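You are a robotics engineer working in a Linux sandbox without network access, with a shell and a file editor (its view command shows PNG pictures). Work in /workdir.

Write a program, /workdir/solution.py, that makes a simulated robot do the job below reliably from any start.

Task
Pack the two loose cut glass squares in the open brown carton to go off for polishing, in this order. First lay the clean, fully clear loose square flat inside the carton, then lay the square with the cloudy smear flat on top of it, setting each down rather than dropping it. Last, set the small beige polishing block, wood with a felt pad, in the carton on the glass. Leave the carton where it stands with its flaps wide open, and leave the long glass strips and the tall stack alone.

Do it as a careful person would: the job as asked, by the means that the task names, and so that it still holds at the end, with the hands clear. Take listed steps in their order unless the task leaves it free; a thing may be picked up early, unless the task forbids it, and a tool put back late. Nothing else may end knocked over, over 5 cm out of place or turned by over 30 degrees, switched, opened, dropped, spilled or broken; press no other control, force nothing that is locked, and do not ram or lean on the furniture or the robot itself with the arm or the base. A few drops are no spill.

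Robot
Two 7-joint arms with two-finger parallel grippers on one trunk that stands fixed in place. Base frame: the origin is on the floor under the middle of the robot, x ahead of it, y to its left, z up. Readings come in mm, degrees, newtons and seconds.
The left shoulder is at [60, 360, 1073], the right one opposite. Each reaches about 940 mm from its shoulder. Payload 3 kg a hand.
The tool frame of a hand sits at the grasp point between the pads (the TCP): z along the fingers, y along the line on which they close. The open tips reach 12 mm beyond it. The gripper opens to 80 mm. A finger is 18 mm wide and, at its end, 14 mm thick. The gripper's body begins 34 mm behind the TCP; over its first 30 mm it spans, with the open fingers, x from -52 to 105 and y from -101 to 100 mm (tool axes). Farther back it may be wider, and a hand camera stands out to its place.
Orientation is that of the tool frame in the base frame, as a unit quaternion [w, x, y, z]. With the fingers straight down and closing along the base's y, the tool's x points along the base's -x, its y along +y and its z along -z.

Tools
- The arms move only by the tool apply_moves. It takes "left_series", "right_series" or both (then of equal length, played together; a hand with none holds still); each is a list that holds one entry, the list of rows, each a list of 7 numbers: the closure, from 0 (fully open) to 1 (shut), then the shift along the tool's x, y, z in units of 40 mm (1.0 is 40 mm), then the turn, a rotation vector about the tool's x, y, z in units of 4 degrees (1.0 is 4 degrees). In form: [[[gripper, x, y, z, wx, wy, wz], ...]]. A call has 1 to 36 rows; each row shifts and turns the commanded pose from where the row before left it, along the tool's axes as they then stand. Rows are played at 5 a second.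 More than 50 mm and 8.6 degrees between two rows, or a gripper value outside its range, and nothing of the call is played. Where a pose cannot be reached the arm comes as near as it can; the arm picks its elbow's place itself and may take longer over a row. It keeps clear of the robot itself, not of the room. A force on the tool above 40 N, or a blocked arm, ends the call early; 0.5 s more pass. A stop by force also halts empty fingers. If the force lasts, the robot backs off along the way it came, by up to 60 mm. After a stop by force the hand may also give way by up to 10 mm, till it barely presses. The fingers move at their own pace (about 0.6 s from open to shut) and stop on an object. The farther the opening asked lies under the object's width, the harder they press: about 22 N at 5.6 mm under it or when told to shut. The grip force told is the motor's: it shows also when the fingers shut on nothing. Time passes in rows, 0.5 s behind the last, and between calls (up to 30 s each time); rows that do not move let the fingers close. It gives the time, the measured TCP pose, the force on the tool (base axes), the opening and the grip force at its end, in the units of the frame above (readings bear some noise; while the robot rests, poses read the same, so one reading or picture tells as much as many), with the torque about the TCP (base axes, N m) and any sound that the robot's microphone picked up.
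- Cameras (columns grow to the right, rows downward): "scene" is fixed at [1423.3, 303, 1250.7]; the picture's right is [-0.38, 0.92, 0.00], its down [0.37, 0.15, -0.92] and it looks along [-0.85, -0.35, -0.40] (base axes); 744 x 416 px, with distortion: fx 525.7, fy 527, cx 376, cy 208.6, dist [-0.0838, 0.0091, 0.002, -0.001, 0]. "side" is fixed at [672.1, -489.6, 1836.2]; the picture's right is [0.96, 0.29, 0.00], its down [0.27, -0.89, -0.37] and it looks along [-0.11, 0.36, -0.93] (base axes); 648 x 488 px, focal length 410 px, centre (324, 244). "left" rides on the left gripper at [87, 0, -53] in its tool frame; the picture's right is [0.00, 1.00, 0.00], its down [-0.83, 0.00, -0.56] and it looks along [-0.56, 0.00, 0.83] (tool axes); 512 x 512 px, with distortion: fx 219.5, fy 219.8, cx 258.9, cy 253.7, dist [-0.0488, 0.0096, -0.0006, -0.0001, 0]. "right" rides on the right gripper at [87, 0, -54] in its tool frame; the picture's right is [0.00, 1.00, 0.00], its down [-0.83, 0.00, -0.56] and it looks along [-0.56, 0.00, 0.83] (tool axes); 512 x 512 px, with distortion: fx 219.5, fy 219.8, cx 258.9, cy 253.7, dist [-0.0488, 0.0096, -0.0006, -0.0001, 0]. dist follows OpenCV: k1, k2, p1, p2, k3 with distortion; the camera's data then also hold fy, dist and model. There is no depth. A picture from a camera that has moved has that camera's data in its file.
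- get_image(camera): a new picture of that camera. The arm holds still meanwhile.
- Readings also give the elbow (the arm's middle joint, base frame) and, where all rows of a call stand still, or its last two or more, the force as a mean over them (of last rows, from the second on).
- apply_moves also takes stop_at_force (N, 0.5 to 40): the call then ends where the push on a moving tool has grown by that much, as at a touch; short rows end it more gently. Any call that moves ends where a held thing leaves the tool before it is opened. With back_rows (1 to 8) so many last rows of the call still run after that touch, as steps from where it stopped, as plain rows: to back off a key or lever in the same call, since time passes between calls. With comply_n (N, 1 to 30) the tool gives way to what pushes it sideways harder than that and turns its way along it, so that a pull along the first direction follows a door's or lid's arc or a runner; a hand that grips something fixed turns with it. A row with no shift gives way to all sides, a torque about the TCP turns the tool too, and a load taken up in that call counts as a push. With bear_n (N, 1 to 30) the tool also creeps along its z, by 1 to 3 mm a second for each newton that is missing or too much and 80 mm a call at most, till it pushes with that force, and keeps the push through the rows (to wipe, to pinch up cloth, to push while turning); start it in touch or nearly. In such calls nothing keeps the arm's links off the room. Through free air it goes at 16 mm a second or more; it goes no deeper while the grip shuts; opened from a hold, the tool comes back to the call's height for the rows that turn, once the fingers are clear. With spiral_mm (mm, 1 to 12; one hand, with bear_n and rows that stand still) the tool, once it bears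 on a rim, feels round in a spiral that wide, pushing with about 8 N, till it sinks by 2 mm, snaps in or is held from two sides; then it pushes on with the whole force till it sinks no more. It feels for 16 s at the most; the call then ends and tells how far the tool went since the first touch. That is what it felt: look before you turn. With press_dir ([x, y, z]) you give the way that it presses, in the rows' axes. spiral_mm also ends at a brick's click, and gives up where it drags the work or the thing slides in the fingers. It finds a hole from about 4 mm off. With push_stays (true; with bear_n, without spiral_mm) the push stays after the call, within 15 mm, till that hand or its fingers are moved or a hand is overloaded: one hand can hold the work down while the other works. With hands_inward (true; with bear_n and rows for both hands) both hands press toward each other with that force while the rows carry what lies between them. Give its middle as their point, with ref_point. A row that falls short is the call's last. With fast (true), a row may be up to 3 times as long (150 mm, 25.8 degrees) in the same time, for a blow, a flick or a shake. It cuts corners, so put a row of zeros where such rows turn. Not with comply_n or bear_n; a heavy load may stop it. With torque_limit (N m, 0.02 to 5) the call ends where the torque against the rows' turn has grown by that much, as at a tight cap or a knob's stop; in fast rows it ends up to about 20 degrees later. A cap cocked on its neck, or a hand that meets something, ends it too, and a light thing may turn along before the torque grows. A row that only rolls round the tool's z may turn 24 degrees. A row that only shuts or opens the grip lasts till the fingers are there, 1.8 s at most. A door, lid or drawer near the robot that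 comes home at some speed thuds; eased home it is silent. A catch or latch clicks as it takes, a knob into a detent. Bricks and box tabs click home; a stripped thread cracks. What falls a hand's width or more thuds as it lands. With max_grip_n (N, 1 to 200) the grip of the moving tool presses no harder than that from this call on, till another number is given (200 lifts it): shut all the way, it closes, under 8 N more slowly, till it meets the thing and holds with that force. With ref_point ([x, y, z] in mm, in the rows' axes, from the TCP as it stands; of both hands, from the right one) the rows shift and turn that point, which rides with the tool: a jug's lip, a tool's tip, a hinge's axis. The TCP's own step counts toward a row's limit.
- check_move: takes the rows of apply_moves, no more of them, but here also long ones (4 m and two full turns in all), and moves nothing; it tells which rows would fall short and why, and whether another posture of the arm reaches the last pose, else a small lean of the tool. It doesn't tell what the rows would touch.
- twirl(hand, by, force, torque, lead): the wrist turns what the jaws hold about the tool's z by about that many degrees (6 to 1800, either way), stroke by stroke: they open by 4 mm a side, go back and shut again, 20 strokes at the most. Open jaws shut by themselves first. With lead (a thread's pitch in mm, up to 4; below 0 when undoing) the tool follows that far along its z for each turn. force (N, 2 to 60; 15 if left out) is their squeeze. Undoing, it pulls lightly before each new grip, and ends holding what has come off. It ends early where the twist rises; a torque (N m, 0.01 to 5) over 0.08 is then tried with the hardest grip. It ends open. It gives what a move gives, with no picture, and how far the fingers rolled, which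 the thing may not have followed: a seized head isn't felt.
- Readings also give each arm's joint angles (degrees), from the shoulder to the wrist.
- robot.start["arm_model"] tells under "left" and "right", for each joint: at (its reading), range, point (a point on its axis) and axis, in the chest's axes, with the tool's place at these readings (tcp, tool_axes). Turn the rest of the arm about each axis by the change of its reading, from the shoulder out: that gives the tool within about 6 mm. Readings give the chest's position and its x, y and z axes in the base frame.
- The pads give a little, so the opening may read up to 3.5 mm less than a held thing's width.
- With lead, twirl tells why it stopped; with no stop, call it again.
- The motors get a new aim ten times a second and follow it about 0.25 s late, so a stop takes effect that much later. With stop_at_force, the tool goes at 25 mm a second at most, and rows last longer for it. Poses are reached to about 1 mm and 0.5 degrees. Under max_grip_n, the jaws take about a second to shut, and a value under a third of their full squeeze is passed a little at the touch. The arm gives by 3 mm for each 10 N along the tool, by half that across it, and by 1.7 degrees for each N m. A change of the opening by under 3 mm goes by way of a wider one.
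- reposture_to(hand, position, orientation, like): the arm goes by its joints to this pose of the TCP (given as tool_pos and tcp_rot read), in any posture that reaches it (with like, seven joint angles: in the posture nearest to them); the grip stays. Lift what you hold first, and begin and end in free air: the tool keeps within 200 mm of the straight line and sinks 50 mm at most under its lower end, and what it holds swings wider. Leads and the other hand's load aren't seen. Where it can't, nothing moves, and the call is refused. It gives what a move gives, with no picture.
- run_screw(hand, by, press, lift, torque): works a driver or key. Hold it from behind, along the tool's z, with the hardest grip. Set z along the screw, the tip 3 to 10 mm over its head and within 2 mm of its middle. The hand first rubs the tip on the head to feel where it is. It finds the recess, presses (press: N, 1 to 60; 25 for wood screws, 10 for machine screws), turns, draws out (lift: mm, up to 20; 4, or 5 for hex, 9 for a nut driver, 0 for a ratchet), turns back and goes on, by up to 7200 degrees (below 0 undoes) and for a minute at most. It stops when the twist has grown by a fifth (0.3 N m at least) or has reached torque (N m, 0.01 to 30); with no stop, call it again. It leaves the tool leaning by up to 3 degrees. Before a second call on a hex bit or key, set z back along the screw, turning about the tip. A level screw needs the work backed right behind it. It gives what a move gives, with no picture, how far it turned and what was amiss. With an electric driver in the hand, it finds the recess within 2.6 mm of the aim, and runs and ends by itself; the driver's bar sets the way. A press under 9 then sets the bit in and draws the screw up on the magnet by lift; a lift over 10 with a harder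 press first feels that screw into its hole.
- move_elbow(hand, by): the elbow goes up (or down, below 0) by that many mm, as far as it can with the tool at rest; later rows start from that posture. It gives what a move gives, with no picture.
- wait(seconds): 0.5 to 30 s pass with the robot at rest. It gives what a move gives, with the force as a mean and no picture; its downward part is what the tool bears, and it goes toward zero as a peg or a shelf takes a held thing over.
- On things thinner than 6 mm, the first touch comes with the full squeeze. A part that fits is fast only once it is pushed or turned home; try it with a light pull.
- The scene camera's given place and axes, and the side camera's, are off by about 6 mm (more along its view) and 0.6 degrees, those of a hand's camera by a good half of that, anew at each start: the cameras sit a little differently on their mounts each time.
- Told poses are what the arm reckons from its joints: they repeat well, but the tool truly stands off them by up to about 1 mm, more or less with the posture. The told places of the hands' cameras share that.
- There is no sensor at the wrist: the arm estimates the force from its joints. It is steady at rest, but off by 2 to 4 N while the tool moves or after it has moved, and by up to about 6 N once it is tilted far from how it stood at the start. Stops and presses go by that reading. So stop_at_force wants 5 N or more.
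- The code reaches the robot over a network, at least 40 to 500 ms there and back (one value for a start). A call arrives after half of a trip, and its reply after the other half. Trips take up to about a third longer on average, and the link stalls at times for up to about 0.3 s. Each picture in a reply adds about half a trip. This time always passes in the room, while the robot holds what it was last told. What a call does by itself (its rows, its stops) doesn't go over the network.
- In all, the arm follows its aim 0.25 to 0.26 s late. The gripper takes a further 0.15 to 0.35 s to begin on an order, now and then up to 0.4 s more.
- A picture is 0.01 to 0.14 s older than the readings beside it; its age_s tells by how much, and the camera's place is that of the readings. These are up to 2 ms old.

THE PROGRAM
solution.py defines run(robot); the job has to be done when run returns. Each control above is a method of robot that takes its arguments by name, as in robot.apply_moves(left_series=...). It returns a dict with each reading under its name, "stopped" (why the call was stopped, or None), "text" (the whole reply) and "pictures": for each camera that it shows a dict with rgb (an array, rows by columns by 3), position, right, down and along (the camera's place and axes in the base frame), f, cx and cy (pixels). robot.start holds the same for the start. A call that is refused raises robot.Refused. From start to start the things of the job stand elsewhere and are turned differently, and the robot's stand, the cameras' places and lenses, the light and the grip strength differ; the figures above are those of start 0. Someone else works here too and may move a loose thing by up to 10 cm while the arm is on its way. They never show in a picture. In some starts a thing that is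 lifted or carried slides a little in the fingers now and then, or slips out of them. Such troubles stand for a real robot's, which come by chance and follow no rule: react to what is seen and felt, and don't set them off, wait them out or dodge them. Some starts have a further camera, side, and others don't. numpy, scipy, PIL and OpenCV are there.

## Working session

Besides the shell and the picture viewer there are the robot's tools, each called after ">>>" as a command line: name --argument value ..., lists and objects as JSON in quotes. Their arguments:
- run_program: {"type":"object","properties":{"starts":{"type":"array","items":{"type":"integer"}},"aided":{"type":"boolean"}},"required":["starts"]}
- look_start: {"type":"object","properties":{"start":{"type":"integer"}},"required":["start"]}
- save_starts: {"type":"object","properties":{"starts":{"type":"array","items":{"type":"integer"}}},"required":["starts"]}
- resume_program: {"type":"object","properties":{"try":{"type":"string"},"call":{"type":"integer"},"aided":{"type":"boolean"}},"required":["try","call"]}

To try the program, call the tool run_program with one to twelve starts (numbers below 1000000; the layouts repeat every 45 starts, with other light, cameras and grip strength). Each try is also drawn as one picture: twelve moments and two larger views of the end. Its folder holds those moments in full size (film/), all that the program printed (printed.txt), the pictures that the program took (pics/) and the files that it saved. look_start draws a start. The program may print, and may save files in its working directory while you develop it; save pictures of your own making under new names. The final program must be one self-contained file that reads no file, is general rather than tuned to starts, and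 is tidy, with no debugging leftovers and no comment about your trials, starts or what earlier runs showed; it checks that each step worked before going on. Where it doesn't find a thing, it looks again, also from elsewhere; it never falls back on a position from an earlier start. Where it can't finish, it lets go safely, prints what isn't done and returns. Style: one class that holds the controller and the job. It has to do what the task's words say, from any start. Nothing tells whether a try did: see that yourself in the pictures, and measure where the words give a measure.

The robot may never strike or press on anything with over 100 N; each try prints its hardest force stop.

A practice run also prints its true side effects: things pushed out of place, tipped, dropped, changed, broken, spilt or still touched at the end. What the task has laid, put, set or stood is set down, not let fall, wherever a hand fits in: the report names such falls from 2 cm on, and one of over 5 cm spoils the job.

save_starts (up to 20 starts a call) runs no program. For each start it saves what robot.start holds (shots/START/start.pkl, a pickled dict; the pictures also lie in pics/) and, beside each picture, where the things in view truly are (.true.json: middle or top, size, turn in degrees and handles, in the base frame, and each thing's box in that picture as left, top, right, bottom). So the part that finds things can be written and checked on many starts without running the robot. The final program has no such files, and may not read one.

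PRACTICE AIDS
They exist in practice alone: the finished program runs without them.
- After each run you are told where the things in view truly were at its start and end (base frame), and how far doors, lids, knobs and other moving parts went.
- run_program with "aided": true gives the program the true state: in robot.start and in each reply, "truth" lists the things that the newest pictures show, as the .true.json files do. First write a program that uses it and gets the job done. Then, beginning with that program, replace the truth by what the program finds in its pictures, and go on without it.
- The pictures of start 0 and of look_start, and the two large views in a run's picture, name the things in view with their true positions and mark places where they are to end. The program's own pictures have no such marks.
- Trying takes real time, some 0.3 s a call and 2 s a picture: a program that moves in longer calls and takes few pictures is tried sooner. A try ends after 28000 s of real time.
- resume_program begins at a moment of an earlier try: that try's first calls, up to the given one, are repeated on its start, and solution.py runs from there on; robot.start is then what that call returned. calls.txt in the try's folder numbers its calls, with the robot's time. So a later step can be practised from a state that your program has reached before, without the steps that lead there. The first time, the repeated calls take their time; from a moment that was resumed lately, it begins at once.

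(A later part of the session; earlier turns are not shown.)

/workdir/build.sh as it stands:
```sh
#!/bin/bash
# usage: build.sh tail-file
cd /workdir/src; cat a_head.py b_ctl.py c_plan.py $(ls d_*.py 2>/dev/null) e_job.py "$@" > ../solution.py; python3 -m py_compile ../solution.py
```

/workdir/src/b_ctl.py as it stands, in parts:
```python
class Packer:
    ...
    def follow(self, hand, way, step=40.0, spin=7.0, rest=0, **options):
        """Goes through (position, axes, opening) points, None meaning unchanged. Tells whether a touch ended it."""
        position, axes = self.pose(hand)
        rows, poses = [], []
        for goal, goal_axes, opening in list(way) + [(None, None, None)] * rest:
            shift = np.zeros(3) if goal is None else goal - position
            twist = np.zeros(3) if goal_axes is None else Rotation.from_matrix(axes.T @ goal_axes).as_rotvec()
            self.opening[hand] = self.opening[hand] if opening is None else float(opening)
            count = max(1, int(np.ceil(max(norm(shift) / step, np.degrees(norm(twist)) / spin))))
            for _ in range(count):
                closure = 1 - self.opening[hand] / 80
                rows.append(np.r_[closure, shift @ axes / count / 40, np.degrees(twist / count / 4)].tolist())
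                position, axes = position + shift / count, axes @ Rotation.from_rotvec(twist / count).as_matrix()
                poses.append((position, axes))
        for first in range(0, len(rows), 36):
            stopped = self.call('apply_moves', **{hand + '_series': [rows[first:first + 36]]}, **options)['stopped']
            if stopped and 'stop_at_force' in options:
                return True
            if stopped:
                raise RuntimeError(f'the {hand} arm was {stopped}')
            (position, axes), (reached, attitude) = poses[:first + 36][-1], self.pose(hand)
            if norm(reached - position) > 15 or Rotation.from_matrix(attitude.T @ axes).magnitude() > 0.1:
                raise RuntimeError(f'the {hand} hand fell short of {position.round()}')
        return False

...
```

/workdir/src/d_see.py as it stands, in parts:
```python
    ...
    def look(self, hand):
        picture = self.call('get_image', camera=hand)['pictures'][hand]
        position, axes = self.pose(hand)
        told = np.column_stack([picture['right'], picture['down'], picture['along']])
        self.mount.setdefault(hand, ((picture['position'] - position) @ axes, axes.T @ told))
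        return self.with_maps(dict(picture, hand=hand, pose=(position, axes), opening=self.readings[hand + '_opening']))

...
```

>>> run_program --starts '[142,143,144,145,146,147,148,149,150,151,152,153]'

```text
start 142: the program ran to its end; ended at 259 s after 112 calls; force stops 0; side effects: none; picture: runs/044_start142/film.png
truly, at the start (base frame, mm): single glass square middle [644.0, -219.0, 802.0], turned 74.0 degrees; small carton top [699.0, 203.0, 804.0], turned 147.0 degrees; smeared glass square middle [610.0, -564.0, 802.0], turned -24.0 degrees; felt polishing block middle [745.0, 405.0, 815.0], turned 143.0 degrees; carton back flap middle [647.0, 122.0, 886.0], turned to 150.0 degrees (shut 0.0, open 150.0); small carton middle [699.0, 203.0, 835.0], turned 147.0 degrees; carton front flap middle [751.0, 284.0, 886.0], turned to 150.0 degrees (shut 0.0, open 150.0); first square of the single glass strip middle [602.0, 3.0, 802.0], turned -91.0 degrees; second square of the single glass strip middle [711.0, 1.0, 802.0], turned -91.0 degrees
truly, at the end (base frame, mm): single glass square middle [715.0, 194.0, 806.0], turned 57.0 degrees; small carton top [702.0, 201.0, 804.0], turned 147.0 degrees; smeared glass square middle [716.0, 195.0, 811.0], turned -33.0 degrees; felt polishing block middle [713.0, 202.0, 829.0], turned -122.0 degrees; carton back flap middle [649.0, 120.0, 886.0], turned to 150.0 degrees (shut 0.0, open 150.0); carton front flap middle [754.0, 282.0, 886.0], turned to 150.0 degrees (shut 0.0, open 150.0); small carton middle [702.0, 201.0, 835.0], turned 147.0 degrees; first square of the single glass strip middle [602.0, 3.0, 802.0], turned -91.0 degrees; second square of the single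 glass strip middle [711.0, 1.0, 802.0], turned -91.0 degrees
truly, parts that move: carton back flap turns from 0 (shut) to 150 (open) degrees: 150 at the start, 150 to 150 on the way, 150 at the end; carton front flap turns from 0 (shut) to 150 (open) degrees: 150 at the start, 150 to 150 on the way, 150 at the end

start 143: the program ran to its end; ended at 268 s after 120 calls; force stops 0; side effects: none; picture: runs/044_start143/film.png
truly, at the start (base frame, mm): single glass square middle [581.0, -121.0, 802.0], turned 83.0 degrees; small carton top [664.0, 236.0, 804.0], turned 101.0 degrees; smeared glass square middle [573.0, -466.0, 802.0], turned 127.0 degrees; felt polishing block middle [779.0, 520.0, 815.0], turned -164.0 degrees; carton back flap middle [569.0, 218.0, 886.0], turned to 150.0 degrees (shut 0.0, open 150.0); small carton middle [664.0, 236.0, 835.0], turned 101.0 degrees; first square of the left glass strip middle [756.0, -338.0, 802.0], turned -90.0 degrees; carton front flap middle [759.0, 254.0, 886.0], turned to 150.0 degrees (shut 0.0, open 150.0); first square of the middle glass strip middle [756.0, -448.0, 802.0], turned -90.0 degrees; second square of the single glass strip middle [611.0, 1.0, 802.0], turned -91.0 degrees; second square of the left glass strip middle [865.0, -338.0, 802.0], turned -90.0 degrees; first square of the single glass strip middle [502.0, 3.0, 802.0], turned -91.0 degrees; third square of the single glass strip middle [720.0, -1.0, 802.0], turned -91.0 degrees; second square of the middle glass strip middle [865.0, -447.0, 802.0], turned -90.0 degrees; first square of the right glass strip middle [757.0, -558.0, 802.0], turned -90.0 degrees; fourth square of the single glass strip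 middle [829.0, -2.0, 802.0], turned -91.0 degrees
truly, at the end (base frame, mm): single glass square middle [661.0, 253.0, 806.0], turned -169.0 degrees; small carton top [664.0, 237.0, 804.0], turned 101.0 degrees; smeared glass square middle [661.0, 253.0, 811.0], turned -79.0 degrees; felt polishing block middle [670.0, 246.0, 829.0], turned -166.0 degrees; carton back flap middle [569.0, 220.0, 886.0], turned to 150.0 degrees (shut 0.0, open 150.0); small carton middle [664.0, 237.0, 835.0], turned 101.0 degrees; carton front flap middle [758.0, 255.0, 886.0], turned to 150.0 degrees (shut 0.0, open 150.0); first square of the single glass strip middle [502.0, 3.0, 802.0], turned -91.0 degrees; second square of the single glass strip middle [611.0, 1.0, 802.0], turned -91.0 degrees; first square of the right glass strip middle [757.0, -558.0, 802.0], turned -90.0 degrees; first square of the middle glass strip middle [756.0, -448.0, 802.0], turned -90.0 degrees; third square of the single glass strip middle [720.0, -1.0, 802.0], turned -91.0 degrees; first square of the left glass strip middle [756.0, -338.0, 802.0], turned -90.0 degrees; first square of the short glass strip middle [774.0, -701.0, 802.0], turned -91.0 degrees
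truly, parts that move: carton back flap turns from 0 (shut) to 150 (open) degrees: 150 at the start, 150 to 150 on the way, 150 at the end; carton front flap turns from 0 (shut) to 150 (open) degrees: 150 at the start, 150 to 150 on the way, 150 at the end

start 144: the program ran to its end; ended at 357 s after 137 calls; force stops 0; side effects: none; picture: runs/044_start144/film.png
truly, at the start (base frame, mm): single glass square middle [508.0, -266.0, 802.0], turned 114.0 degrees; small carton top [886.0, 199.0, 804.0], turned 9.0 degrees; smeared glass square middle [578.0, -450.0, 802.0], turned -177.0 degrees; felt polishing block middle [743.0, 502.0, 815.0], turned -95.0 degrees; carton back flap middle [870.0, 294.0, 886.0], turned to 150.0 degrees (shut 0.0, open 150.0); first square of the single glass strip middle [502.0, 3.0, 802.0], turned -91.0 degrees; small carton middle [886.0, 199.0, 835.0], turned 9.0 degrees; second square of the single glass strip middle [611.0, 1.0, 802.0], turned -91.0 degrees; carton front flap middle [902.0, 104.0, 886.0], turned to 150.0 degrees (shut 0.0, open 150.0); first square of the left glass strip middle [756.0, -338.0, 802.0], turned -90.0 degrees
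truly, at the end (base frame, mm): single glass square middle [902.0, 202.0, 806.0], turned 100.0 degrees; small carton top [887.0, 199.0, 804.0], turned 10.0 degrees; smeared glass square middle [902.0, 201.0, 811.0], turned -170.0 degrees; felt polishing block middle [873.0, 200.0, 829.0], turned -57.0 degrees; first square of the single glass strip middle [502.0, 3.0, 802.0], turned -91.0 degrees; second square of the single glass strip middle [611.0, 1.0, 802.0], turned -91.0 degrees; first square of the right glass strip middle [757.0, -558.0, 802.0], turned -90.0 degrees; first square of the middle glass strip middle [756.0, -448.0, 802.0], turned -90.0 degrees; third square of the single glass strip middle [720.0, -1.0, 802.0], turned -91.0 degrees; first square of the left glass strip middle [756.0, -338.0, 802.0], turned -90.0 degrees; carton back flap middle [871.0, 294.0, 886.0], turned to 150.0 degrees (shut 0.0, open 150.0); first square of the short glass strip middle [774.0, -701.0, 802.0], turned -91.0 degrees
truly, parts that move: carton back flap turns from 0 (shut) to 150 (open) degrees: 150 at the start, 150 to 150 on the way, 150 at the end; carton front flap turns from 0 (shut) to 150 (open) degrees: 150 at the start, 150 to 150 on the way, 150 at the end

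start 145: the program ran to its end; ended at 265 s after 120 calls; force stops 0; side effects: none; picture: runs/044_start145/film.png
truly, at the start (base frame, mm): single glass square middle [557.0, -218.0, 802.0], turned -111.0 degrees; small carton top [608.0, 188.0, 804.0], turned -102.0 degrees; smeared glass square middle [624.0, -438.0, 802.0], turned 111.0 degrees; felt polishing block middle [701.0, 362.0, 815.0], turned -103.0 degrees; carton front flap middle [514.0, 207.0, 886.0], turned to 150.0 degrees (shut 0.0, open 150.0); carton back flap middle [702.0, 169.0, 886.0], turned to 150.0 degrees (shut 0.0, open 150.0); small carton middle [608.0, 188.0, 835.0], turned -102.0 degrees; second square of the single glass strip middle [611.0, -49.0, 802.0], turned -91.0 degrees; first square of the single glass strip middle [502.0, -47.0, 802.0], turned -91.0 degrees; third square of the single glass strip middle [720.0, -51.0, 802.0], turned -91.0 degrees; first square of the left glass strip middle [756.0, -388.0, 802.0], turned -90.0 degrees; fourth square of the single glass strip middle [829.0, -52.0, 802.0], turned -91.0 degrees; second square of the left glass strip middle [865.0, -388.0, 802.0], turned -90.0 degrees; first square of the middle glass strip middle [756.0, -498.0, 802.0], turned -90.0 degrees
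truly, at the end (base frame, mm): single glass square middle [611.0, 204.0, 806.0], turned -12.0 degrees; small carton top [608.0, 189.0, 804.0], turned -102.0 degrees; smeared glass square middle [613.0, 204.0, 811.0], turned 168.0 degrees; felt polishing block middle [613.0, 195.0, 829.0], turned 171.0 degrees; carton front flap middle [514.0, 208.0, 886.0], turned to 150.0 degrees (shut 0.0, open 150.0); small carton middle [608.0, 189.0, 835.0], turned -102.0 degrees; carton back flap middle [703.0, 169.0, 886.0], turned to 150.0 degrees (shut 0.0, open 150.0); first square of the middle glass strip middle [756.0, -498.0, 802.0], turned -90.0 degrees; first square of the single glass strip middle [502.0, -47.0, 802.0], turned -91.0 degrees; first square of the right glass strip middle [757.0, -608.0, 802.0], turned -90.0 degrees; second square of the single glass strip middle [611.0, -49.0, 802.0], turned -91.0 degrees; first square of the left glass strip middle [756.0, -388.0, 802.0], turned -90.0 degrees; third square of the single glass strip middle [720.0, -51.0, 802.0], turned -91.0 degrees
truly, parts that move: carton front flap turns from 0 (shut) to 150 (open) degrees: 150 at the start, 150 to 150 on the way, 150 at the end; carton back flap turns from 0 (shut) to 150 (open) degrees: 150 at the start, 150 to 150 on the way, 150 at the end

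start 146: the program ran to its end; ended at 477 s after 207 calls; force stops 0; side effects: none; picture: runs/044_start146/film.png
truly, at the start (base frame, mm): single glass square middle [761.0, -111.0, 802.0], turned 14.0 degrees; small carton top [931.0, 441.0, 804.0], turned 136.0 degrees; smeared glass square middle [631.0, -364.0, 802.0], turned -79.0 degrees; felt polishing block middle [716.0, 541.0, 815.0], turned 12.0 degrees; first square of the left glass strip middle [806.0, -288.0, 802.0], turned -90.0 degrees; first square of the middle glass strip middle [806.0, -398.0, 802.0], turned -90.0 degrees; first square of the single glass strip middle [553.0, 53.0, 802.0], turned -91.0 degrees; second square of the single glass strip middle [661.0, 51.0, 802.0], turned -91.0 degrees; second square of the left glass strip middle [915.0, -288.0, 802.0], turned -90.0 degrees; third square of the single glass strip middle [770.0, 49.0, 802.0], turned -91.0 degrees
truly, at the end (base frame, mm): single glass square middle [944.0, 428.0, 806.0], turned -43.0 degrees; small carton top [933.0, 439.0, 804.0], turned 137.0 degrees; smeared glass square middle [944.0, 428.0, 811.0], turned -133.0 degrees; felt polishing block middle [923.0, 444.0, 829.0], turned -154.0 degrees; first square of the single glass strip middle [553.0, 53.0, 802.0], turned -91.0 degrees; second square of the single glass strip middle [661.0, 51.0, 802.0], turned -91.0 degrees; first square of the right glass strip middle [807.0, -508.0, 802.0], turned -90.0 degrees; third square of the single glass strip middle [770.0, 49.0, 802.0], turned -91.0 degrees; first square of the middle glass strip middle [806.0, -398.0, 802.0], turned -90.0 degrees
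truly, parts that move: carton back flap turns from 0 (shut) to 150 (open) degrees: 150 at the start, 150 to 150 on the way, 150 at the end; carton front flap turns from 0 (shut) to 150 (open) degrees: 150 at the start, 150 to 150 on the way, 150 at the end
A step failed: the smeared square could not be slid to the edge.

start 147: the program ran to its end; ended at 270 s after 112 calls; force stops 0; side effects: none; picture: runs/044_start147/film.png
truly, at the start (base frame, mm): single glass square middle [635.0, -282.0, 802.0], turned 72.0 degrees; small carton top [857.0, 351.0, 804.0], turned 27.0 degrees; smeared glass square middle [677.0, -430.0, 802.0], turned 5.0 degrees; felt polishing block middle [677.0, 467.0, 815.0], turned 165.0 degrees; first square of the single glass strip middle [602.0, 3.0, 802.0], turned -91.0 degrees; carton back flap middle [813.0, 436.0, 886.0], turned to 150.0 degrees (shut 0.0, open 150.0); second square of the single glass strip middle [711.0, 1.0, 802.0], turned -91.0 degrees; carton front flap middle [902.0, 265.0, 886.0], turned to 150.0 degrees (shut 0.0, open 150.0); small carton middle [857.0, 351.0, 835.0], turned 27.0 degrees; first square of the left glass strip middle [856.0, -338.0, 802.0], turned -90.0 degrees; third square of the single glass strip middle [820.0, -1.0, 802.0], turned -91.0 degrees
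truly, at the end (base frame, mm): single glass square middle [872.0, 359.0, 806.0], turned 117.0 degrees; small carton top [858.0, 352.0, 804.0], turned 27.0 degrees; smeared glass square middle [872.0, 359.0, 811.0], turned 27.0 degrees; felt polishing block middle [847.0, 356.0, 829.0], turned -61.0 degrees; first square of the single glass strip middle [602.0, 3.0, 802.0], turned -91.0 degrees; second square of the single glass strip middle [711.0, 1.0, 802.0], turned -91.0 degrees; carton back flap middle [814.0, 437.0, 886.0], turned to 150.0 degrees (shut 0.0, open 150.0)
truly, parts that move: carton back flap turns from 0 (shut) to 150 (open) degrees: 150 at the start, 150 to 150 on the way, 150 at the end; carton front flap turns from 0 (shut) to 150 (open) degrees: 150 at the start, 150 to 150 on the way, 150 at the end

start 148: the program ran to its end; ended at 284 s after 120 calls; force stops 0; side effects: none; picture: runs/044_start148/film.png
truly, at the start (base frame, mm): single glass square middle [570.0, -272.0, 802.0], turned 130.0 degrees; small carton top [741.0, 267.0, 804.0], turned -152.0 degrees; smeared glass square middle [593.0, -466.0, 802.0], turned 76.0 degrees; felt polishing block middle [617.0, 490.0, 815.0], turned 76.0 degrees; carton front flap middle [696.0, 352.0, 886.0], turned to 150.0 degrees (shut 0.0, open 150.0); carton back flap middle [786.0, 182.0, 886.0], turned to 150.0 degrees (shut 0.0, open 150.0); small carton middle [741.0, 267.0, 835.0], turned -152.0 degrees; first square of the left glass strip middle [806.0, -338.0, 802.0], turned -90.0 degrees; second square of the single glass strip middle [661.0, 1.0, 802.0], turned -91.0 degrees; first square of the single glass strip middle [552.0, 3.0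, 802.0], turned -91.0 degrees; third square of the single glass strip middle [770.0, -1.0, 802.0], turned -91.0 degrees; first square of the middle glass strip middle [806.0, -448.0, 802.0], turned -90.0 degrees; second square of the left glass strip middle [915.0, -338.0, 802.0], turned -90.0 degrees; fourth square of the single glass strip middle [879.0, -2.0, 802.0], turned -91.0 degrees; second square of the middle glass strip middle [915.0, -447.0, 802.0], turned -90.0 degrees
truly, at the end (base frame, mm): single glass square middle [757.0, 274.0, 806.0], turned -152.0 degrees; small carton top [742.0, 268.0, 804.0], turned -152.0 degrees; smeared glass square middle [756.0, 274.0, 811.0], turned 118.0 degrees; felt polishing block middle [745.0, 266.0, 829.0], turned -61.0 degrees; carton front flap middle [697.0, 353.0, 886.0], turned to 150.0 degrees (shut 0.0, open 150.0); carton back flap middle [787.0, 182.0, 886.0], turned to 150.0 degrees (shut 0.0, open 150.0); first square of the single glass strip middle [552.0, 3.0, 802.0], turned -91.0 degrees; small carton middle [742.0, 268.0, 835.0], turned -152.0 degrees; second square of the single glass strip middle [661.0, 1.0, 802.0], turned -91.0 degrees; first square of the right glass strip middle [807.0, -558.0, 802.0], turned -90.0 degrees; first square of the middle glass strip middle [806.0, -448.0, 802.0], turned -90.0 degrees; third square of the single glass strip middle [770.0, -1.0, 802.0], turned -91.0 degrees
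truly, parts that move: carton front flap turns from 0 (shut) to 150 (open) degrees: 150 at the start, 150 to 150 on the way, 150 at the end; carton back flap turns from 0 (shut) to 150 (open) degrees: 150 at the start, 150 to 150 on the way, 150 at the end

start 149: the program ran to its end; ended at 359 s after 134 calls; force stops 0; side effects: none; picture: runs/044_start149/film.png
truly, at the start (base frame, mm): single glass square middle [730.0, -138.0, 802.0], turned -86.0 degrees; small carton top [966.0, 296.0, 804.0], turned -18.0 degrees; smeared glass square middle [675.0, -409.0, 802.0], turned -149.0 degrees; felt polishing block middle [885.0, 452.0, 815.0], turned 59.0 degrees; first square of the single glass strip middle [553.0, 53.0, 802.0], turned -91.0 degrees; first square of the left glass strip middle [806.0, -288.0, 802.0], turned -90.0 degrees; second square of the single glass strip middle [661.0, 51.0, 802.0], turned -91.0 degrees; first square of the middle glass strip middle [806.0, -398.0, 802.0], turned -90.0 degrees; third square of the single glass strip middle [770.0, 49.0, 802.0], turned -91.0 degrees
truly, at the end (base frame, mm): single glass square middle [982.0, 289.0, 806.0], turned -107.0 degrees; small carton top [968.0, 295.0, 804.0], turned -17.0 degrees; smeared glass square middle [982.0, 292.0, 811.0], turned 163.0 degrees; felt polishing block middle [959.0, 308.0, 829.0], turned 4.0 degrees; first square of the single glass strip middle [553.0, 53.0, 802.0], turned -91.0 degrees; second square of the single glass strip middle [661.0, 51.0, 802.0], turned -91.0 degrees; first square of the right glass strip middle [807.0, -508.0, 802.0], turned -90.0 degrees; third square of the single glass strip middle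 [770.0, 49.0, 802.0], turned -91.0 degrees; first square of the middle glass strip middle [806.0, -398.0, 802.0], turned -90.0 degrees
truly, parts that move: carton front flap turns from 0 (shut) to 150 (open) degrees: 150 at the start, 150 to 150 on the way, 150 at the end; carton back flap turns from 0 (shut) to 150 (open) degrees: 150 at the start, 150 to 150 on the way, 150 at the end

start 150: the program ran to its end; ended at 337 s after 125 calls; force stops 0; side effects: none; picture: runs/044_start150/film.png
truly, at the start (base frame, mm): single glass square middle [636.0, -118.0, 802.0], turned -93.0 degrees; small carton top [670.0, 242.0, 804.0], turned -101.0 degrees; smeared glass square middle [573.0, -465.0, 802.0], turned 47.0 degrees; felt polishing block middle [668.0, 555.0, 815.0], turned -102.0 degrees; carton front flap middle [575.0, 259.0, 886.0], turned to 150.0 degrees (shut 0.0, open 150.0); small carton middle [670.0, 242.0, 835.0], turned -101.0 degrees; carton back flap middle [765.0, 224.0, 886.0], turned to 150.0 degrees (shut 0.0, open 150.0); first square of the left glass strip middle [806.0, -338.0, 802.0], turned -90.0 degrees; first square of the single glass strip middle [552.0, 3.0, 802.0], turned -91.0 degrees; second square of the single glass strip middle [661.0, 1.0, 802.0], turned -91.0 degrees; first square of the middle glass strip middle [806.0, -448.0, 802.0], turned -90.0 degrees; third square of the single glass strip middle [770.0, -1.0, 802.0], turned -91.0 degrees; second square of the left glass strip middle [915.0, -338.0, 802.0], turned -90.0 degrees
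truly, at the end (base frame, mm): single glass square middle [674.0, 259.0, 806.0], turned -11.0 degrees; small carton top [670.0, 244.0, 804.0], turned -101.0 degrees; smeared glass square middle [677.0, 258.0, 811.0], turned 169.0 degrees; felt polishing block middle [677.0, 249.0, 829.0], turned 171.0 degrees; carton front flap middle [576.0, 261.0, 886.0], turned to 150.0 degrees (shut 0.0, open 150.0); small carton middle [670.0, 244.0, 835.0], turned -101.0 degrees; carton back flap middle [765.0, 226.0, 886.0], turned to 150.0 degrees (shut 0.0, open 150.0); first square of the single glass strip middle [552.0, 3.0, 802.0], turned -91.0 degrees; second square of the single glass strip middle [661.0, 1.0, 802.0], turned -91.0 degrees; first square of the right glass strip middle [807.0, -558.0, 802.0], turned -90.0 degrees; first square of the middle glass strip middle [806.0, -448.0, 802.0], turned -90.0 degrees; third square of the single glass strip middle [770.0, -1.0, 802.0], turned -91.0 degrees
truly, parts that move: carton front flap turns from 0 (shut) to 150 (open) degrees: 150 at the start, 150 to 150 on the way, 150 at the end; carton back flap turns from 0 (shut) to 150 (open) degrees: 150 at the start, 150 to 150 on the way, 150 at the end
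A step failed: the left arm was stopped in row 16 (left hand): the held thing left the tool; the commanded pose is now the measured one.

start 151: the program ran to its end; ended at 305 s after 135 calls; force stops 0; side effects: none; picture: runs/044_start151/film.png
truly, at the start (base frame, mm): single glass square middle [693.0, -156.0, 802.0], turned 98.0 degrees; small carton top [817.0, 305.0, 804.0], turned -10.0 degrees; smeared glass square middle [519.0, -445.0, 802.0], turned -135.0 degrees; felt polishing block middle [615.0, 498.0, 815.0], turned 45.0 degrees; first square of the single glass strip middle [502.0, 3.0, 802.0], turned -91.0 degrees; second square of the single glass strip middle [611.0, 1.0, 802.0], turned -91.0 degrees; carton front flap middle [801.0, 210.0, 886.0], turned to 150.0 degrees (shut 0.0, open 150.0); third square of the single glass strip middle [720.0, -1.0, 802.0], turned -91.0 degrees; first square of the left glass strip middle [756.0, -338.0, 802.0], turned -90.0 degrees
truly, at the end (base frame, mm): single glass square middle [834.0, 302.0, 806.0], turned 80.0 degrees; small carton top [818.0, 305.0, 804.0], turned -10.0 degrees; smeared glass square middle [834.0, 303.0, 811.0], turned -100.0 degrees; felt polishing block middle [822.0, 305.0, 829.0], turned -103.0 degrees; first square of the single glass strip middle [502.0, 3.0, 802.0], turned -91.0 degrees; carton front flap middle [802.0, 210.0, 886.0], turned to 150.0 degrees (shut 0.0, open 150.0); second square of the single glass strip middle [611.0, 1.0, 802.0], turned -91.0 degrees; first square of the right glass strip middle [757.0, -558.0, 802.0], turned -90.0 degrees; first square of the middle glass strip middle [756.0, -448.0, 802.0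], turned -90.0 degrees; third square of the single glass strip middle [720.0, -1.0, 802.0], turned -91.0 degrees; small carton middle [818.0, 305.0, 835.0], turned -10.0 degrees; first square of the left glass strip middle [756.0, -338.0, 802.0], turned -90.0 degrees; carton back flap middle [835.0, 400.0, 886.0], turned to 150.0 degrees (shut 0.0, open 150.0); first square of the short glass strip middle [774.0, -701.0, 802.0], turned -91.0 degrees
truly, parts that move: carton front flap turns from 0 (shut) to 150 (open) degrees: 150 at the start, 150 to 150 on the way, 150 at the end; carton back flap turns from 0 (shut) to 150 (open) degrees: 150 at the start, 150 to 150 on the way, 150 at the end
A step failed: the left arm was stopped in row 7 (left hand): the held thing left the tool; the commanded pose is now the measured one.

start 152: the program ran to its end; ended at 316 s after 137 calls; force stops 0; side effects: none; picture: runs/044_start152/film.png
truly, at the start (base frame, mm): single glass square middle [727.0, -202.0, 802.0], turned 106.0 degrees; small carton top [855.0, 411.0, 804.0], turned -136.0 degrees; smeared glass square middle [643.0, -514.0, 802.0], turned -23.0 degrees; felt polishing block middle [628.0, 267.0, 815.0], turned 52.0 degrees; carton front flap middle [788.0, 480.0, 886.0], turned to 150.0 degrees (shut 0.0, open 150.0); first square of the single glass strip middle [552.0, 3.0, 802.0], turned -91.0 degrees; carton back flap middle [922.0, 342.0, 886.0], turned to 150.0 degrees (shut 0.0, open 150.0); small carton middle [855.0, 411.0, 835.0], turned -136.0 degrees; second square of the single glass strip middle [661.0, 1.0, 802.0], turned -91.0 degrees; first square of the left glass strip middle [806.0, -338.0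, 802.0], turned -90.0 degrees
truly, at the end (base frame, mm): single glass square middle [868.0, 422.0, 806.0], turned 135.0 degrees; small carton top [856.0, 411.0, 804.0], turned -135.0 degrees; smeared glass square middle [866.0, 422.0, 811.0], turned 45.0 degrees; felt polishing block middle [852.0, 416.0, 829.0], turned 135.0 degrees; first square of the single glass strip middle [552.0, 3.0, 802.0], turned -91.0 degrees; second square of the single glass strip middle [661.0, 1.0, 802.0], turned -91.0 degrees; first square of the right glass strip middle [807.0, -558.0, 802.0], turned -90.0 degrees; first square of the middle glass strip middle [806.0, -448.0, 802.0], turned -90.0 degrees; carton front flap middle [789.0, 480.0, 886.0], turned to 150.0 degrees (shut 0.0, open 150.0)
truly, parts that move: carton front flap turns from 0 (shut) to 150 (open) degrees: 150 at the start, 150 to 150 on the way, 150 at the end; carton back flap turns from 0 (shut) to 150 (open) degrees: 150 at the start, 150 to 150 on the way, 150 at the end

start 153: the program ran to its end; ended at 680 s after 250 calls; force stops 0; side effects: wiper pad tipped; wiper pad was dropped, not set down; felt polishing block was let fall 8 cm into its place; picture: runs/044_start153/film.png
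truly, at the start (base frame, mm): single glass square middle [669.0, -101.0, 802.0], turned 73.0 degrees; small carton top [717.0, 269.0, 804.0], turned -98.0 degrees; smeared glass square middle [638.0, -283.0, 802.0], turned 136.0 degrees; felt polishing block middle [775.0, 504.0, 815.0], turned -76.0 degrees; carton front flap middle [622.0, 282.0, 886.0], turned to 150.0 degrees (shut 0.0, open 150.0); carton back flap middle [812.0, 256.0, 886.0], turned to 150.0 degrees (shut 0.0, open 150.0); small carton middle [717.0, 269.0, 835.0], turned -98.0 degrees; first square of the single glass strip middle [553.0, 53.0, 802.0], turned -91.0 degrees; second square of the single glass strip middle [661.0, 51.0, 802.0], turned -91.0 degrees; third square of the single glass strip middle [770.0, 49.0, 802.0], turned -91.0 degrees; first square of the left glass strip middle [806.0, -288.0, 802.0], turned -90.0 degrees
truly, at the end (base frame, mm): single glass square middle [720.0, 285.0, 806.0], turned 172.0 degrees; small carton top [717.0, 270.0, 804.0], turned -98.0 degrees; smeared glass square middle [718.0, 285.0, 811.0], turned -98.0 degrees; felt polishing block middle [789.0, 381.0, 827.0], turned -19.0 degrees; carton front flap middle [622.0, 283.0, 886.0], turned to 150.0 degrees (shut 0.0, open 150.0); first square of the single glass strip middle [553.0, 53.0, 802.0], turned -91.0 degrees; small carton middle [717.0, 270.0, 835.0], turned -98.0 degrees; second square of the single glass strip middle [661.0, 51.0, 802.0], turned -91.0 degrees; carton back flap middle [813.0, 257.0, 886.0], turned to 150.0 degrees (shut 0.0, open 150.0); first square of the right glass strip middle [807.0, -508.0, 802.0], turned -90.0 degrees; third square of the single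 glass strip middle [770.0, 49.0, 802.0], turned -91.0 degrees; first square of the middle glass strip middle [806.0, -398.0, 802.0], turned -90.0 degrees
truly, parts that move: carton front flap turns from 0 (shut) to 150 (open) degrees: 150 at the start, 150 to 150 on the way, 150 at the end; carton back flap turns from 0 (shut) to 150 (open) degrees: 150 at the start, 150 to 150 on the way, 150 at the end
A step failed: the left arm was stopped in row 20 (left hand): the held thing left the tool; the commanded pose is now the measured one.
A step failed: the left hand fell short of [785. 362. 852.].
A step failed: the left hand fell short of [788. 367. 898.].
A step failed: the block was not found.
A step failed: the block was not found.
A step failed: the block was not found.
A step failed: the block was not found.
A step failed: the block was not found.
A step failed: the block was not found.
Stopped, as the block could not be packed. Not packed: block.
```

View /workdir/runs/044_start153/film.png

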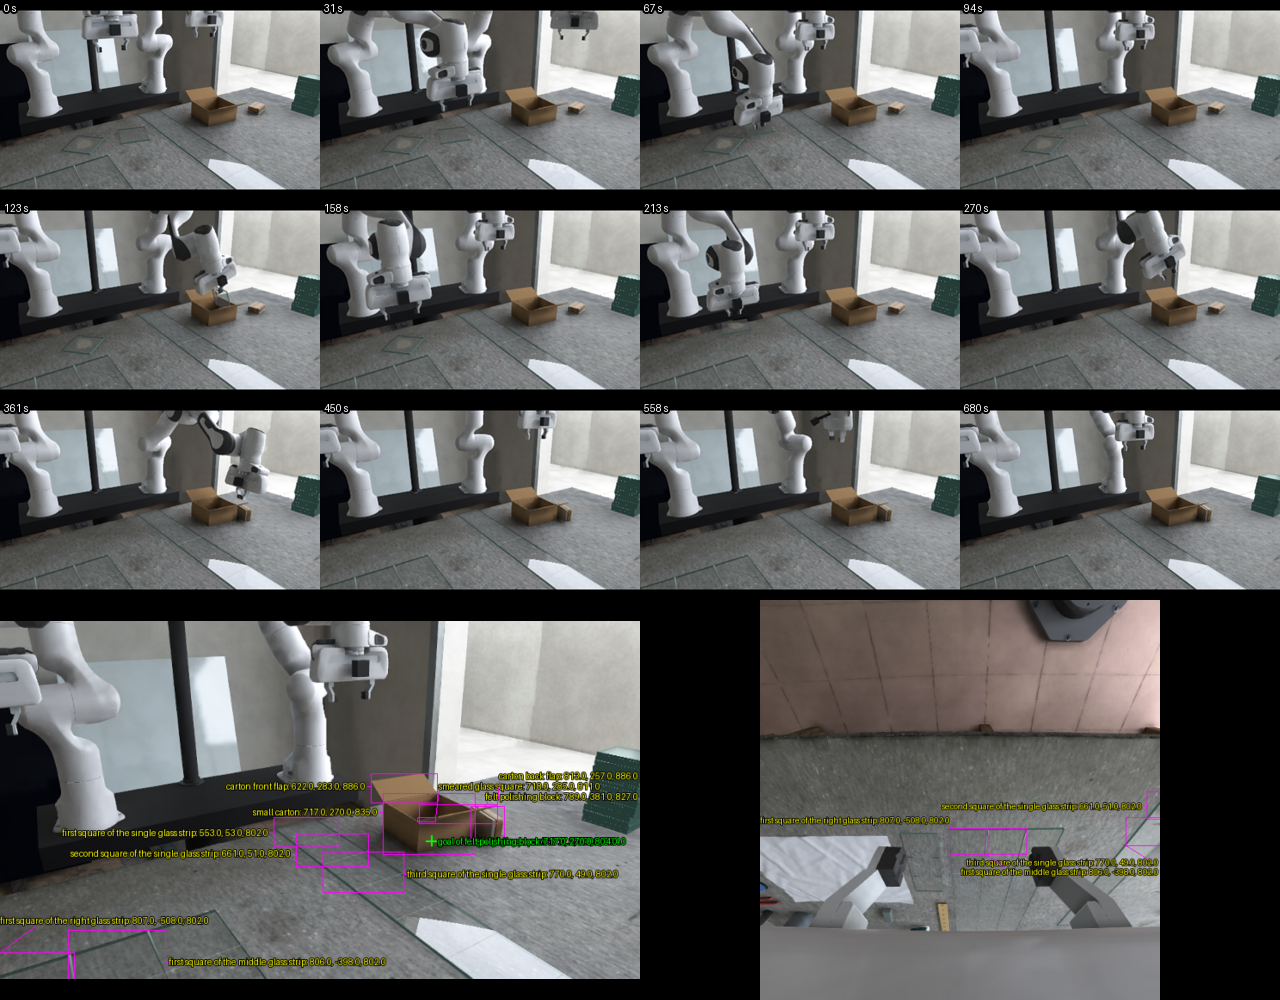

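```bash
cd /workdir && sed -n 100,175p runs/044_start153/calls.txt | tr '\n' ';' | sed 's/apply_moves/m/g; s/get_image/IMG/g'; echo; ls runs/044_start153/pics | grep png | tr '\n' ' '; ls runs/044_start153/film; cat runs/044_start153/printed.txt
```

```text
100 248.7 s IMG;101 251.3 s m;102 254.1 s m;103 256.1 s m;104 262.1 s m;105 264.5 s m;106 265.9 s m;107 268.3 s m;108 270.1 s m;109 274.4 s m;110 274.9 s IMG;111 286.6 s m;112 287.1 s IMG;113 299.6 s m;114 301.5 s m;115 302.0 s IMG;116 304.5 s m;117 306.7 s m;118 311.5 s m;119 313.3 s m;120 318.4 s m;121 318.9 s IMG;122 322.1 s m;123 322.6 s IMG;124 332.9 s m;125 333.4 s IMG;126 361.2 s m;127 362.9 s m;128 364.6 s m;129 367.3 s m;130 369.1 s m;131 376.2 s m;132 376.6 s IMG;133 379.8 s m;134 380.5 s IMG;135 391.3 s m;136 391.9 s IMG;137 397.9 s m;138 398.4 s IMG;139 401.4 s m;140 401.9 s IMG;141 404.9 s m;142 405.5 s IMG;143 410.5 s m;144 411.0 s IMG;145 414.0 s m;146 414.5 s IMG;147 417.5 s m;148 418.0 s IMG;149 420.2 s m;150 424.8 s m;151 425.4 s IMG;152 428.6 s m;153 429.1 s IMG;154 439.7 s m;155 440.2 s IMG;156 446.3 s m;157 446.9 s IMG;158 449.9 s m;159 450.3 s IMG;160 453.5 s m;161 454.1 s IMG;162 459.0 s m;163 459.6 s IMG;164 462.6 s m;165 463.2 s IMG;166 466.2 s m;167 466.7 s IMG;168 468.9 s m;169 473.5 s m;170 474.0 s IMG;171 477.2 s m;172 477.7 s IMG;173 489.2 s m;174 489.6 s IMG;175 495.7 s m;
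000_left.png 000_right.png 000_scene.png 000_side.png 002_right.png 005_right.png 007_right.png 010_left.png 012_left.png 015_left.png 018_right.png 020_right.png 023_left.png 027_right.png 032_right.png 037_right.png 043_right.png 048_right.png 059_left.png 062_left.png 065_left.png 079_left.png 083_right.png 088_right.png 093_right.png 098_right.png 102_right.png 107_right.png 112_right.png 121_left.png 124_left.png 127_left.png 139_left.png 142_left.png 145_left.png 153_left.png 155_left.png 157_left.png 165_left.png 167_left.png 170_left.png 172_left.png 175_left.png 177_left.png 179_left.png 181_left.png 183_left.png 187_left.png 189_left.png 191_left.png 193_left.png 196_left.png 198_left.png 200_left.png 202_left.png 204_left.png 207_left.png 210_left.png 212_left.png 214_left.png 217_left.png 219_left.png 221_left.png 223_left.png 225_left.png 228_left.png 231_left.png 233_left.png 235_left.png 237_left.png 239_left.png 242_left.png 244_left.png 246_left.png 249_left.png 251_left.png 254_left.png 256_left.png 258_left.png 260_left.png 262_left.png 264_left.png 266_left.png 270_left.png 272_left.png 274_left.png 276_left.png 278_left.png 280_left.png 283_left.png 285_left.png 287_left.png 290_left.png 292_left.png 00_0s.png
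01_31s.png
02_67s.png
03_94s.png
04_123s.png
05_158s.png
06_213s.png
07_270s.png
08_361s.png
09_450s.png
10_558s.png
11_680s.png
A step failed: the left arm was stopped in row 20 (left hand): the held thing left the tool; the commanded pose is now the measured one.
A step failed: the left hand fell short of [785. 362. 852.].
A step failed: the left hand fell short of [788. 367. 898.].
A step failed: the block was not found.
A step failed: the block was not found.
A step failed: the block was not found.
A step failed: the block was not found.
A step failed: the block was not found.
A step failed: the block was not found.
Stopped, as the block could not be packed. Not packed: block.
```

```bash
cd /workdir && python3 - <<'EOF'
import cv2,numpy as np
d='runs/044_start153/pics/'
ims=[cv2.imread(d+f'{n}_left.png') for n in (139,142,145,153,155,157)]
ims=[cv2.putText(i[:420].copy(),str(n),(5,20),0,0.7,(0,255,255),2) for i,n in zip(ims,(139,142,145,153,155,157))]
cv2.imwrite('v/a.png',np.vstack([np.hstack(ims[:3]),np.hstack(ims[3:])]))
EOF
grep -l "STOP pack_square\|STOP stand_square" runs/*/log.txt; grep -h "left the tool" runs/*/printed.txt | grep -o "row [0-9]*" | tr '\n' ' '
```

```text
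row 12 row 9 row 9 row 12 row 8 row 17 row 10 row 9 row 12 row 8 row 8 row 11 row 7 row 12 row 14 row 7 row 11 row 7 row 7 row 9 row 8 row 12 row 16 row 7 row 20 
```

View /workdir/v/a.png

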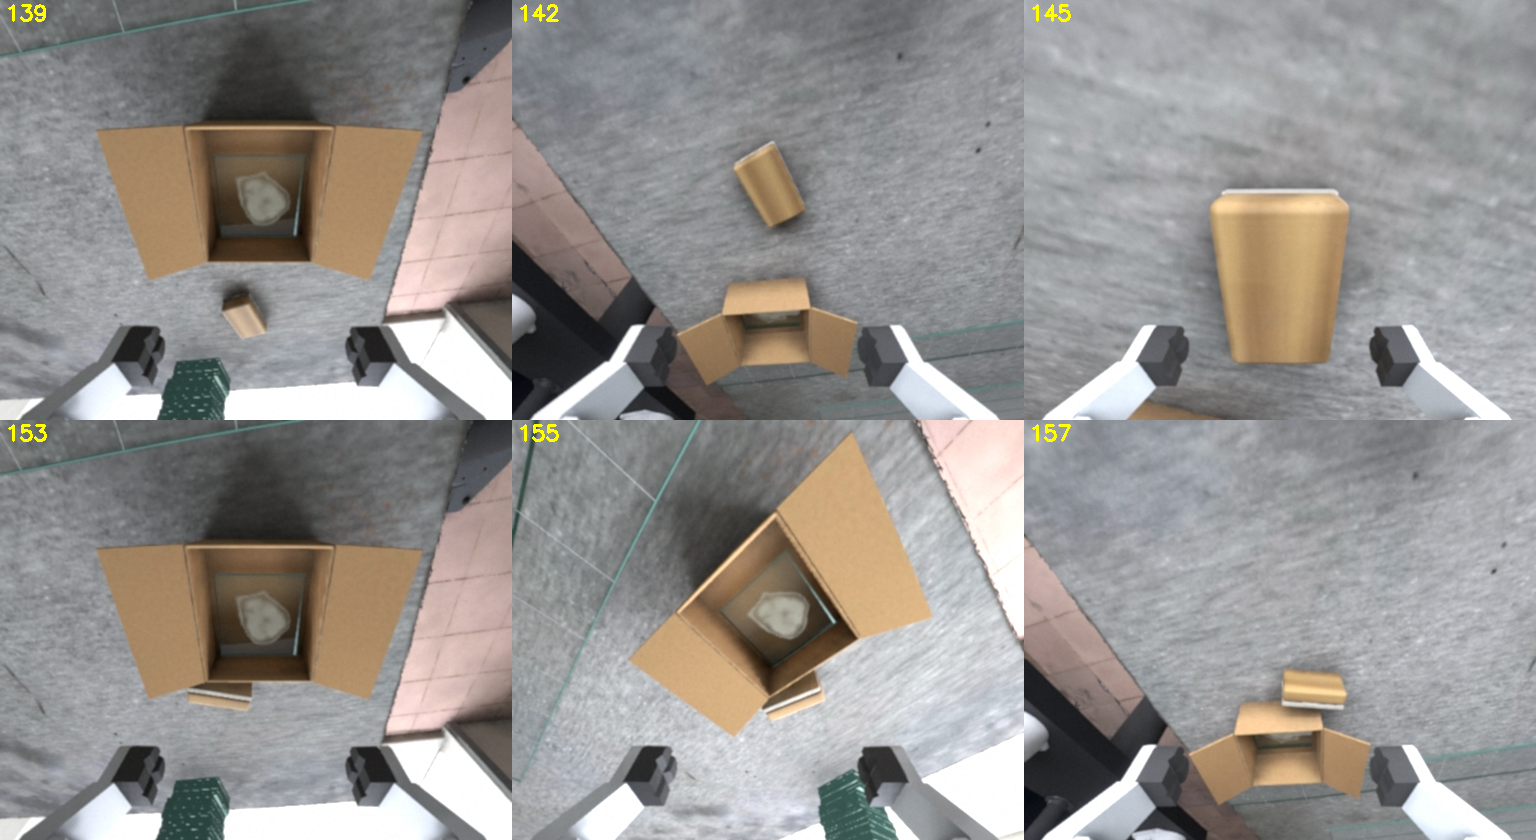

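```bash
cd /workdir && ./build.sh z_aided.py
```

```text
(no output)
```

>>> run_program --starts '[146]' --aided true

```text
start 146: the program ran to its end; ended at 956 s after 448 calls; force stops 0; side effects: none; picture: runs/045_start146/film.png
truly, at the start (base frame, mm): single glass square middle [761.0, -111.0, 802.0], turned 14.0 degrees; small carton top [931.0, 441.0, 804.0], turned 136.0 degrees; smeared glass square middle [631.0, -364.0, 802.0], turned -79.0 degrees; felt polishing block middle [716.0, 541.0, 815.0], turned 12.0 degrees; first square of the left glass strip middle [806.0, -288.0, 802.0], turned -90.0 degrees; first square of the middle glass strip middle [806.0, -398.0, 802.0], turned -90.0 degrees; first square of the single glass strip middle [553.0, 53.0, 802.0], turned -91.0 degrees; second square of the single glass strip middle [661.0, 51.0, 802.0], turned -91.0 degrees; second square of the left glass strip middle [915.0, -288.0, 802.0], turned -90.0 degrees; third square of the single glass strip middle [770.0, 49.0, 802.0], turned -91.0 degrees
truly, at the end (base frame, mm): single glass square middle [943.0, 429.0, 806.0], turned -43.0 degrees; small carton top [931.0, 439.0, 804.0], turned 137.0 degrees; smeared glass square middle [942.0, 428.0, 811.0], turned -133.0 degrees; felt polishing block middle [923.0, 446.0, 829.0], turned -157.0 degrees; first square of the single glass strip middle [553.0, 53.0, 802.0], turned -91.0 degrees; second square of the single glass strip middle [661.0, 51.0, 802.0], turned -91.0 degrees; first square of the right glass strip middle [807.0, -508.0, 802.0], turned -90.0 degrees; third square of the single glass strip middle [770.0, 49.0, 802.0], turned -91.0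 degrees; first square of the middle glass strip middle [806.0, -398.0, 802.0], turned -90.0 degrees; carton back flap middle [866.0, 369.0, 886.0], turned to 150.0 degrees (shut 0.0, open 150.0)
truly, parts that move: carton back flap turns from 0 (shut) to 150 (open) degrees: 150 at the start, 150 to 150 on the way, 150 at the end; carton front flap turns from 0 (shut) to 150 (open) degrees: 150 at the start, 150 to 150 on the way, 150 at the end
A step failed: the smeared square could not be slid to the edge.
A step failed: the smeared square could not be slid to the edge.
A step failed: the smeared square could not be slid to the edge.
A step failed: the smeared square could not be slid to the edge.
A step failed: the smeared square could not be slid to the edge.
```

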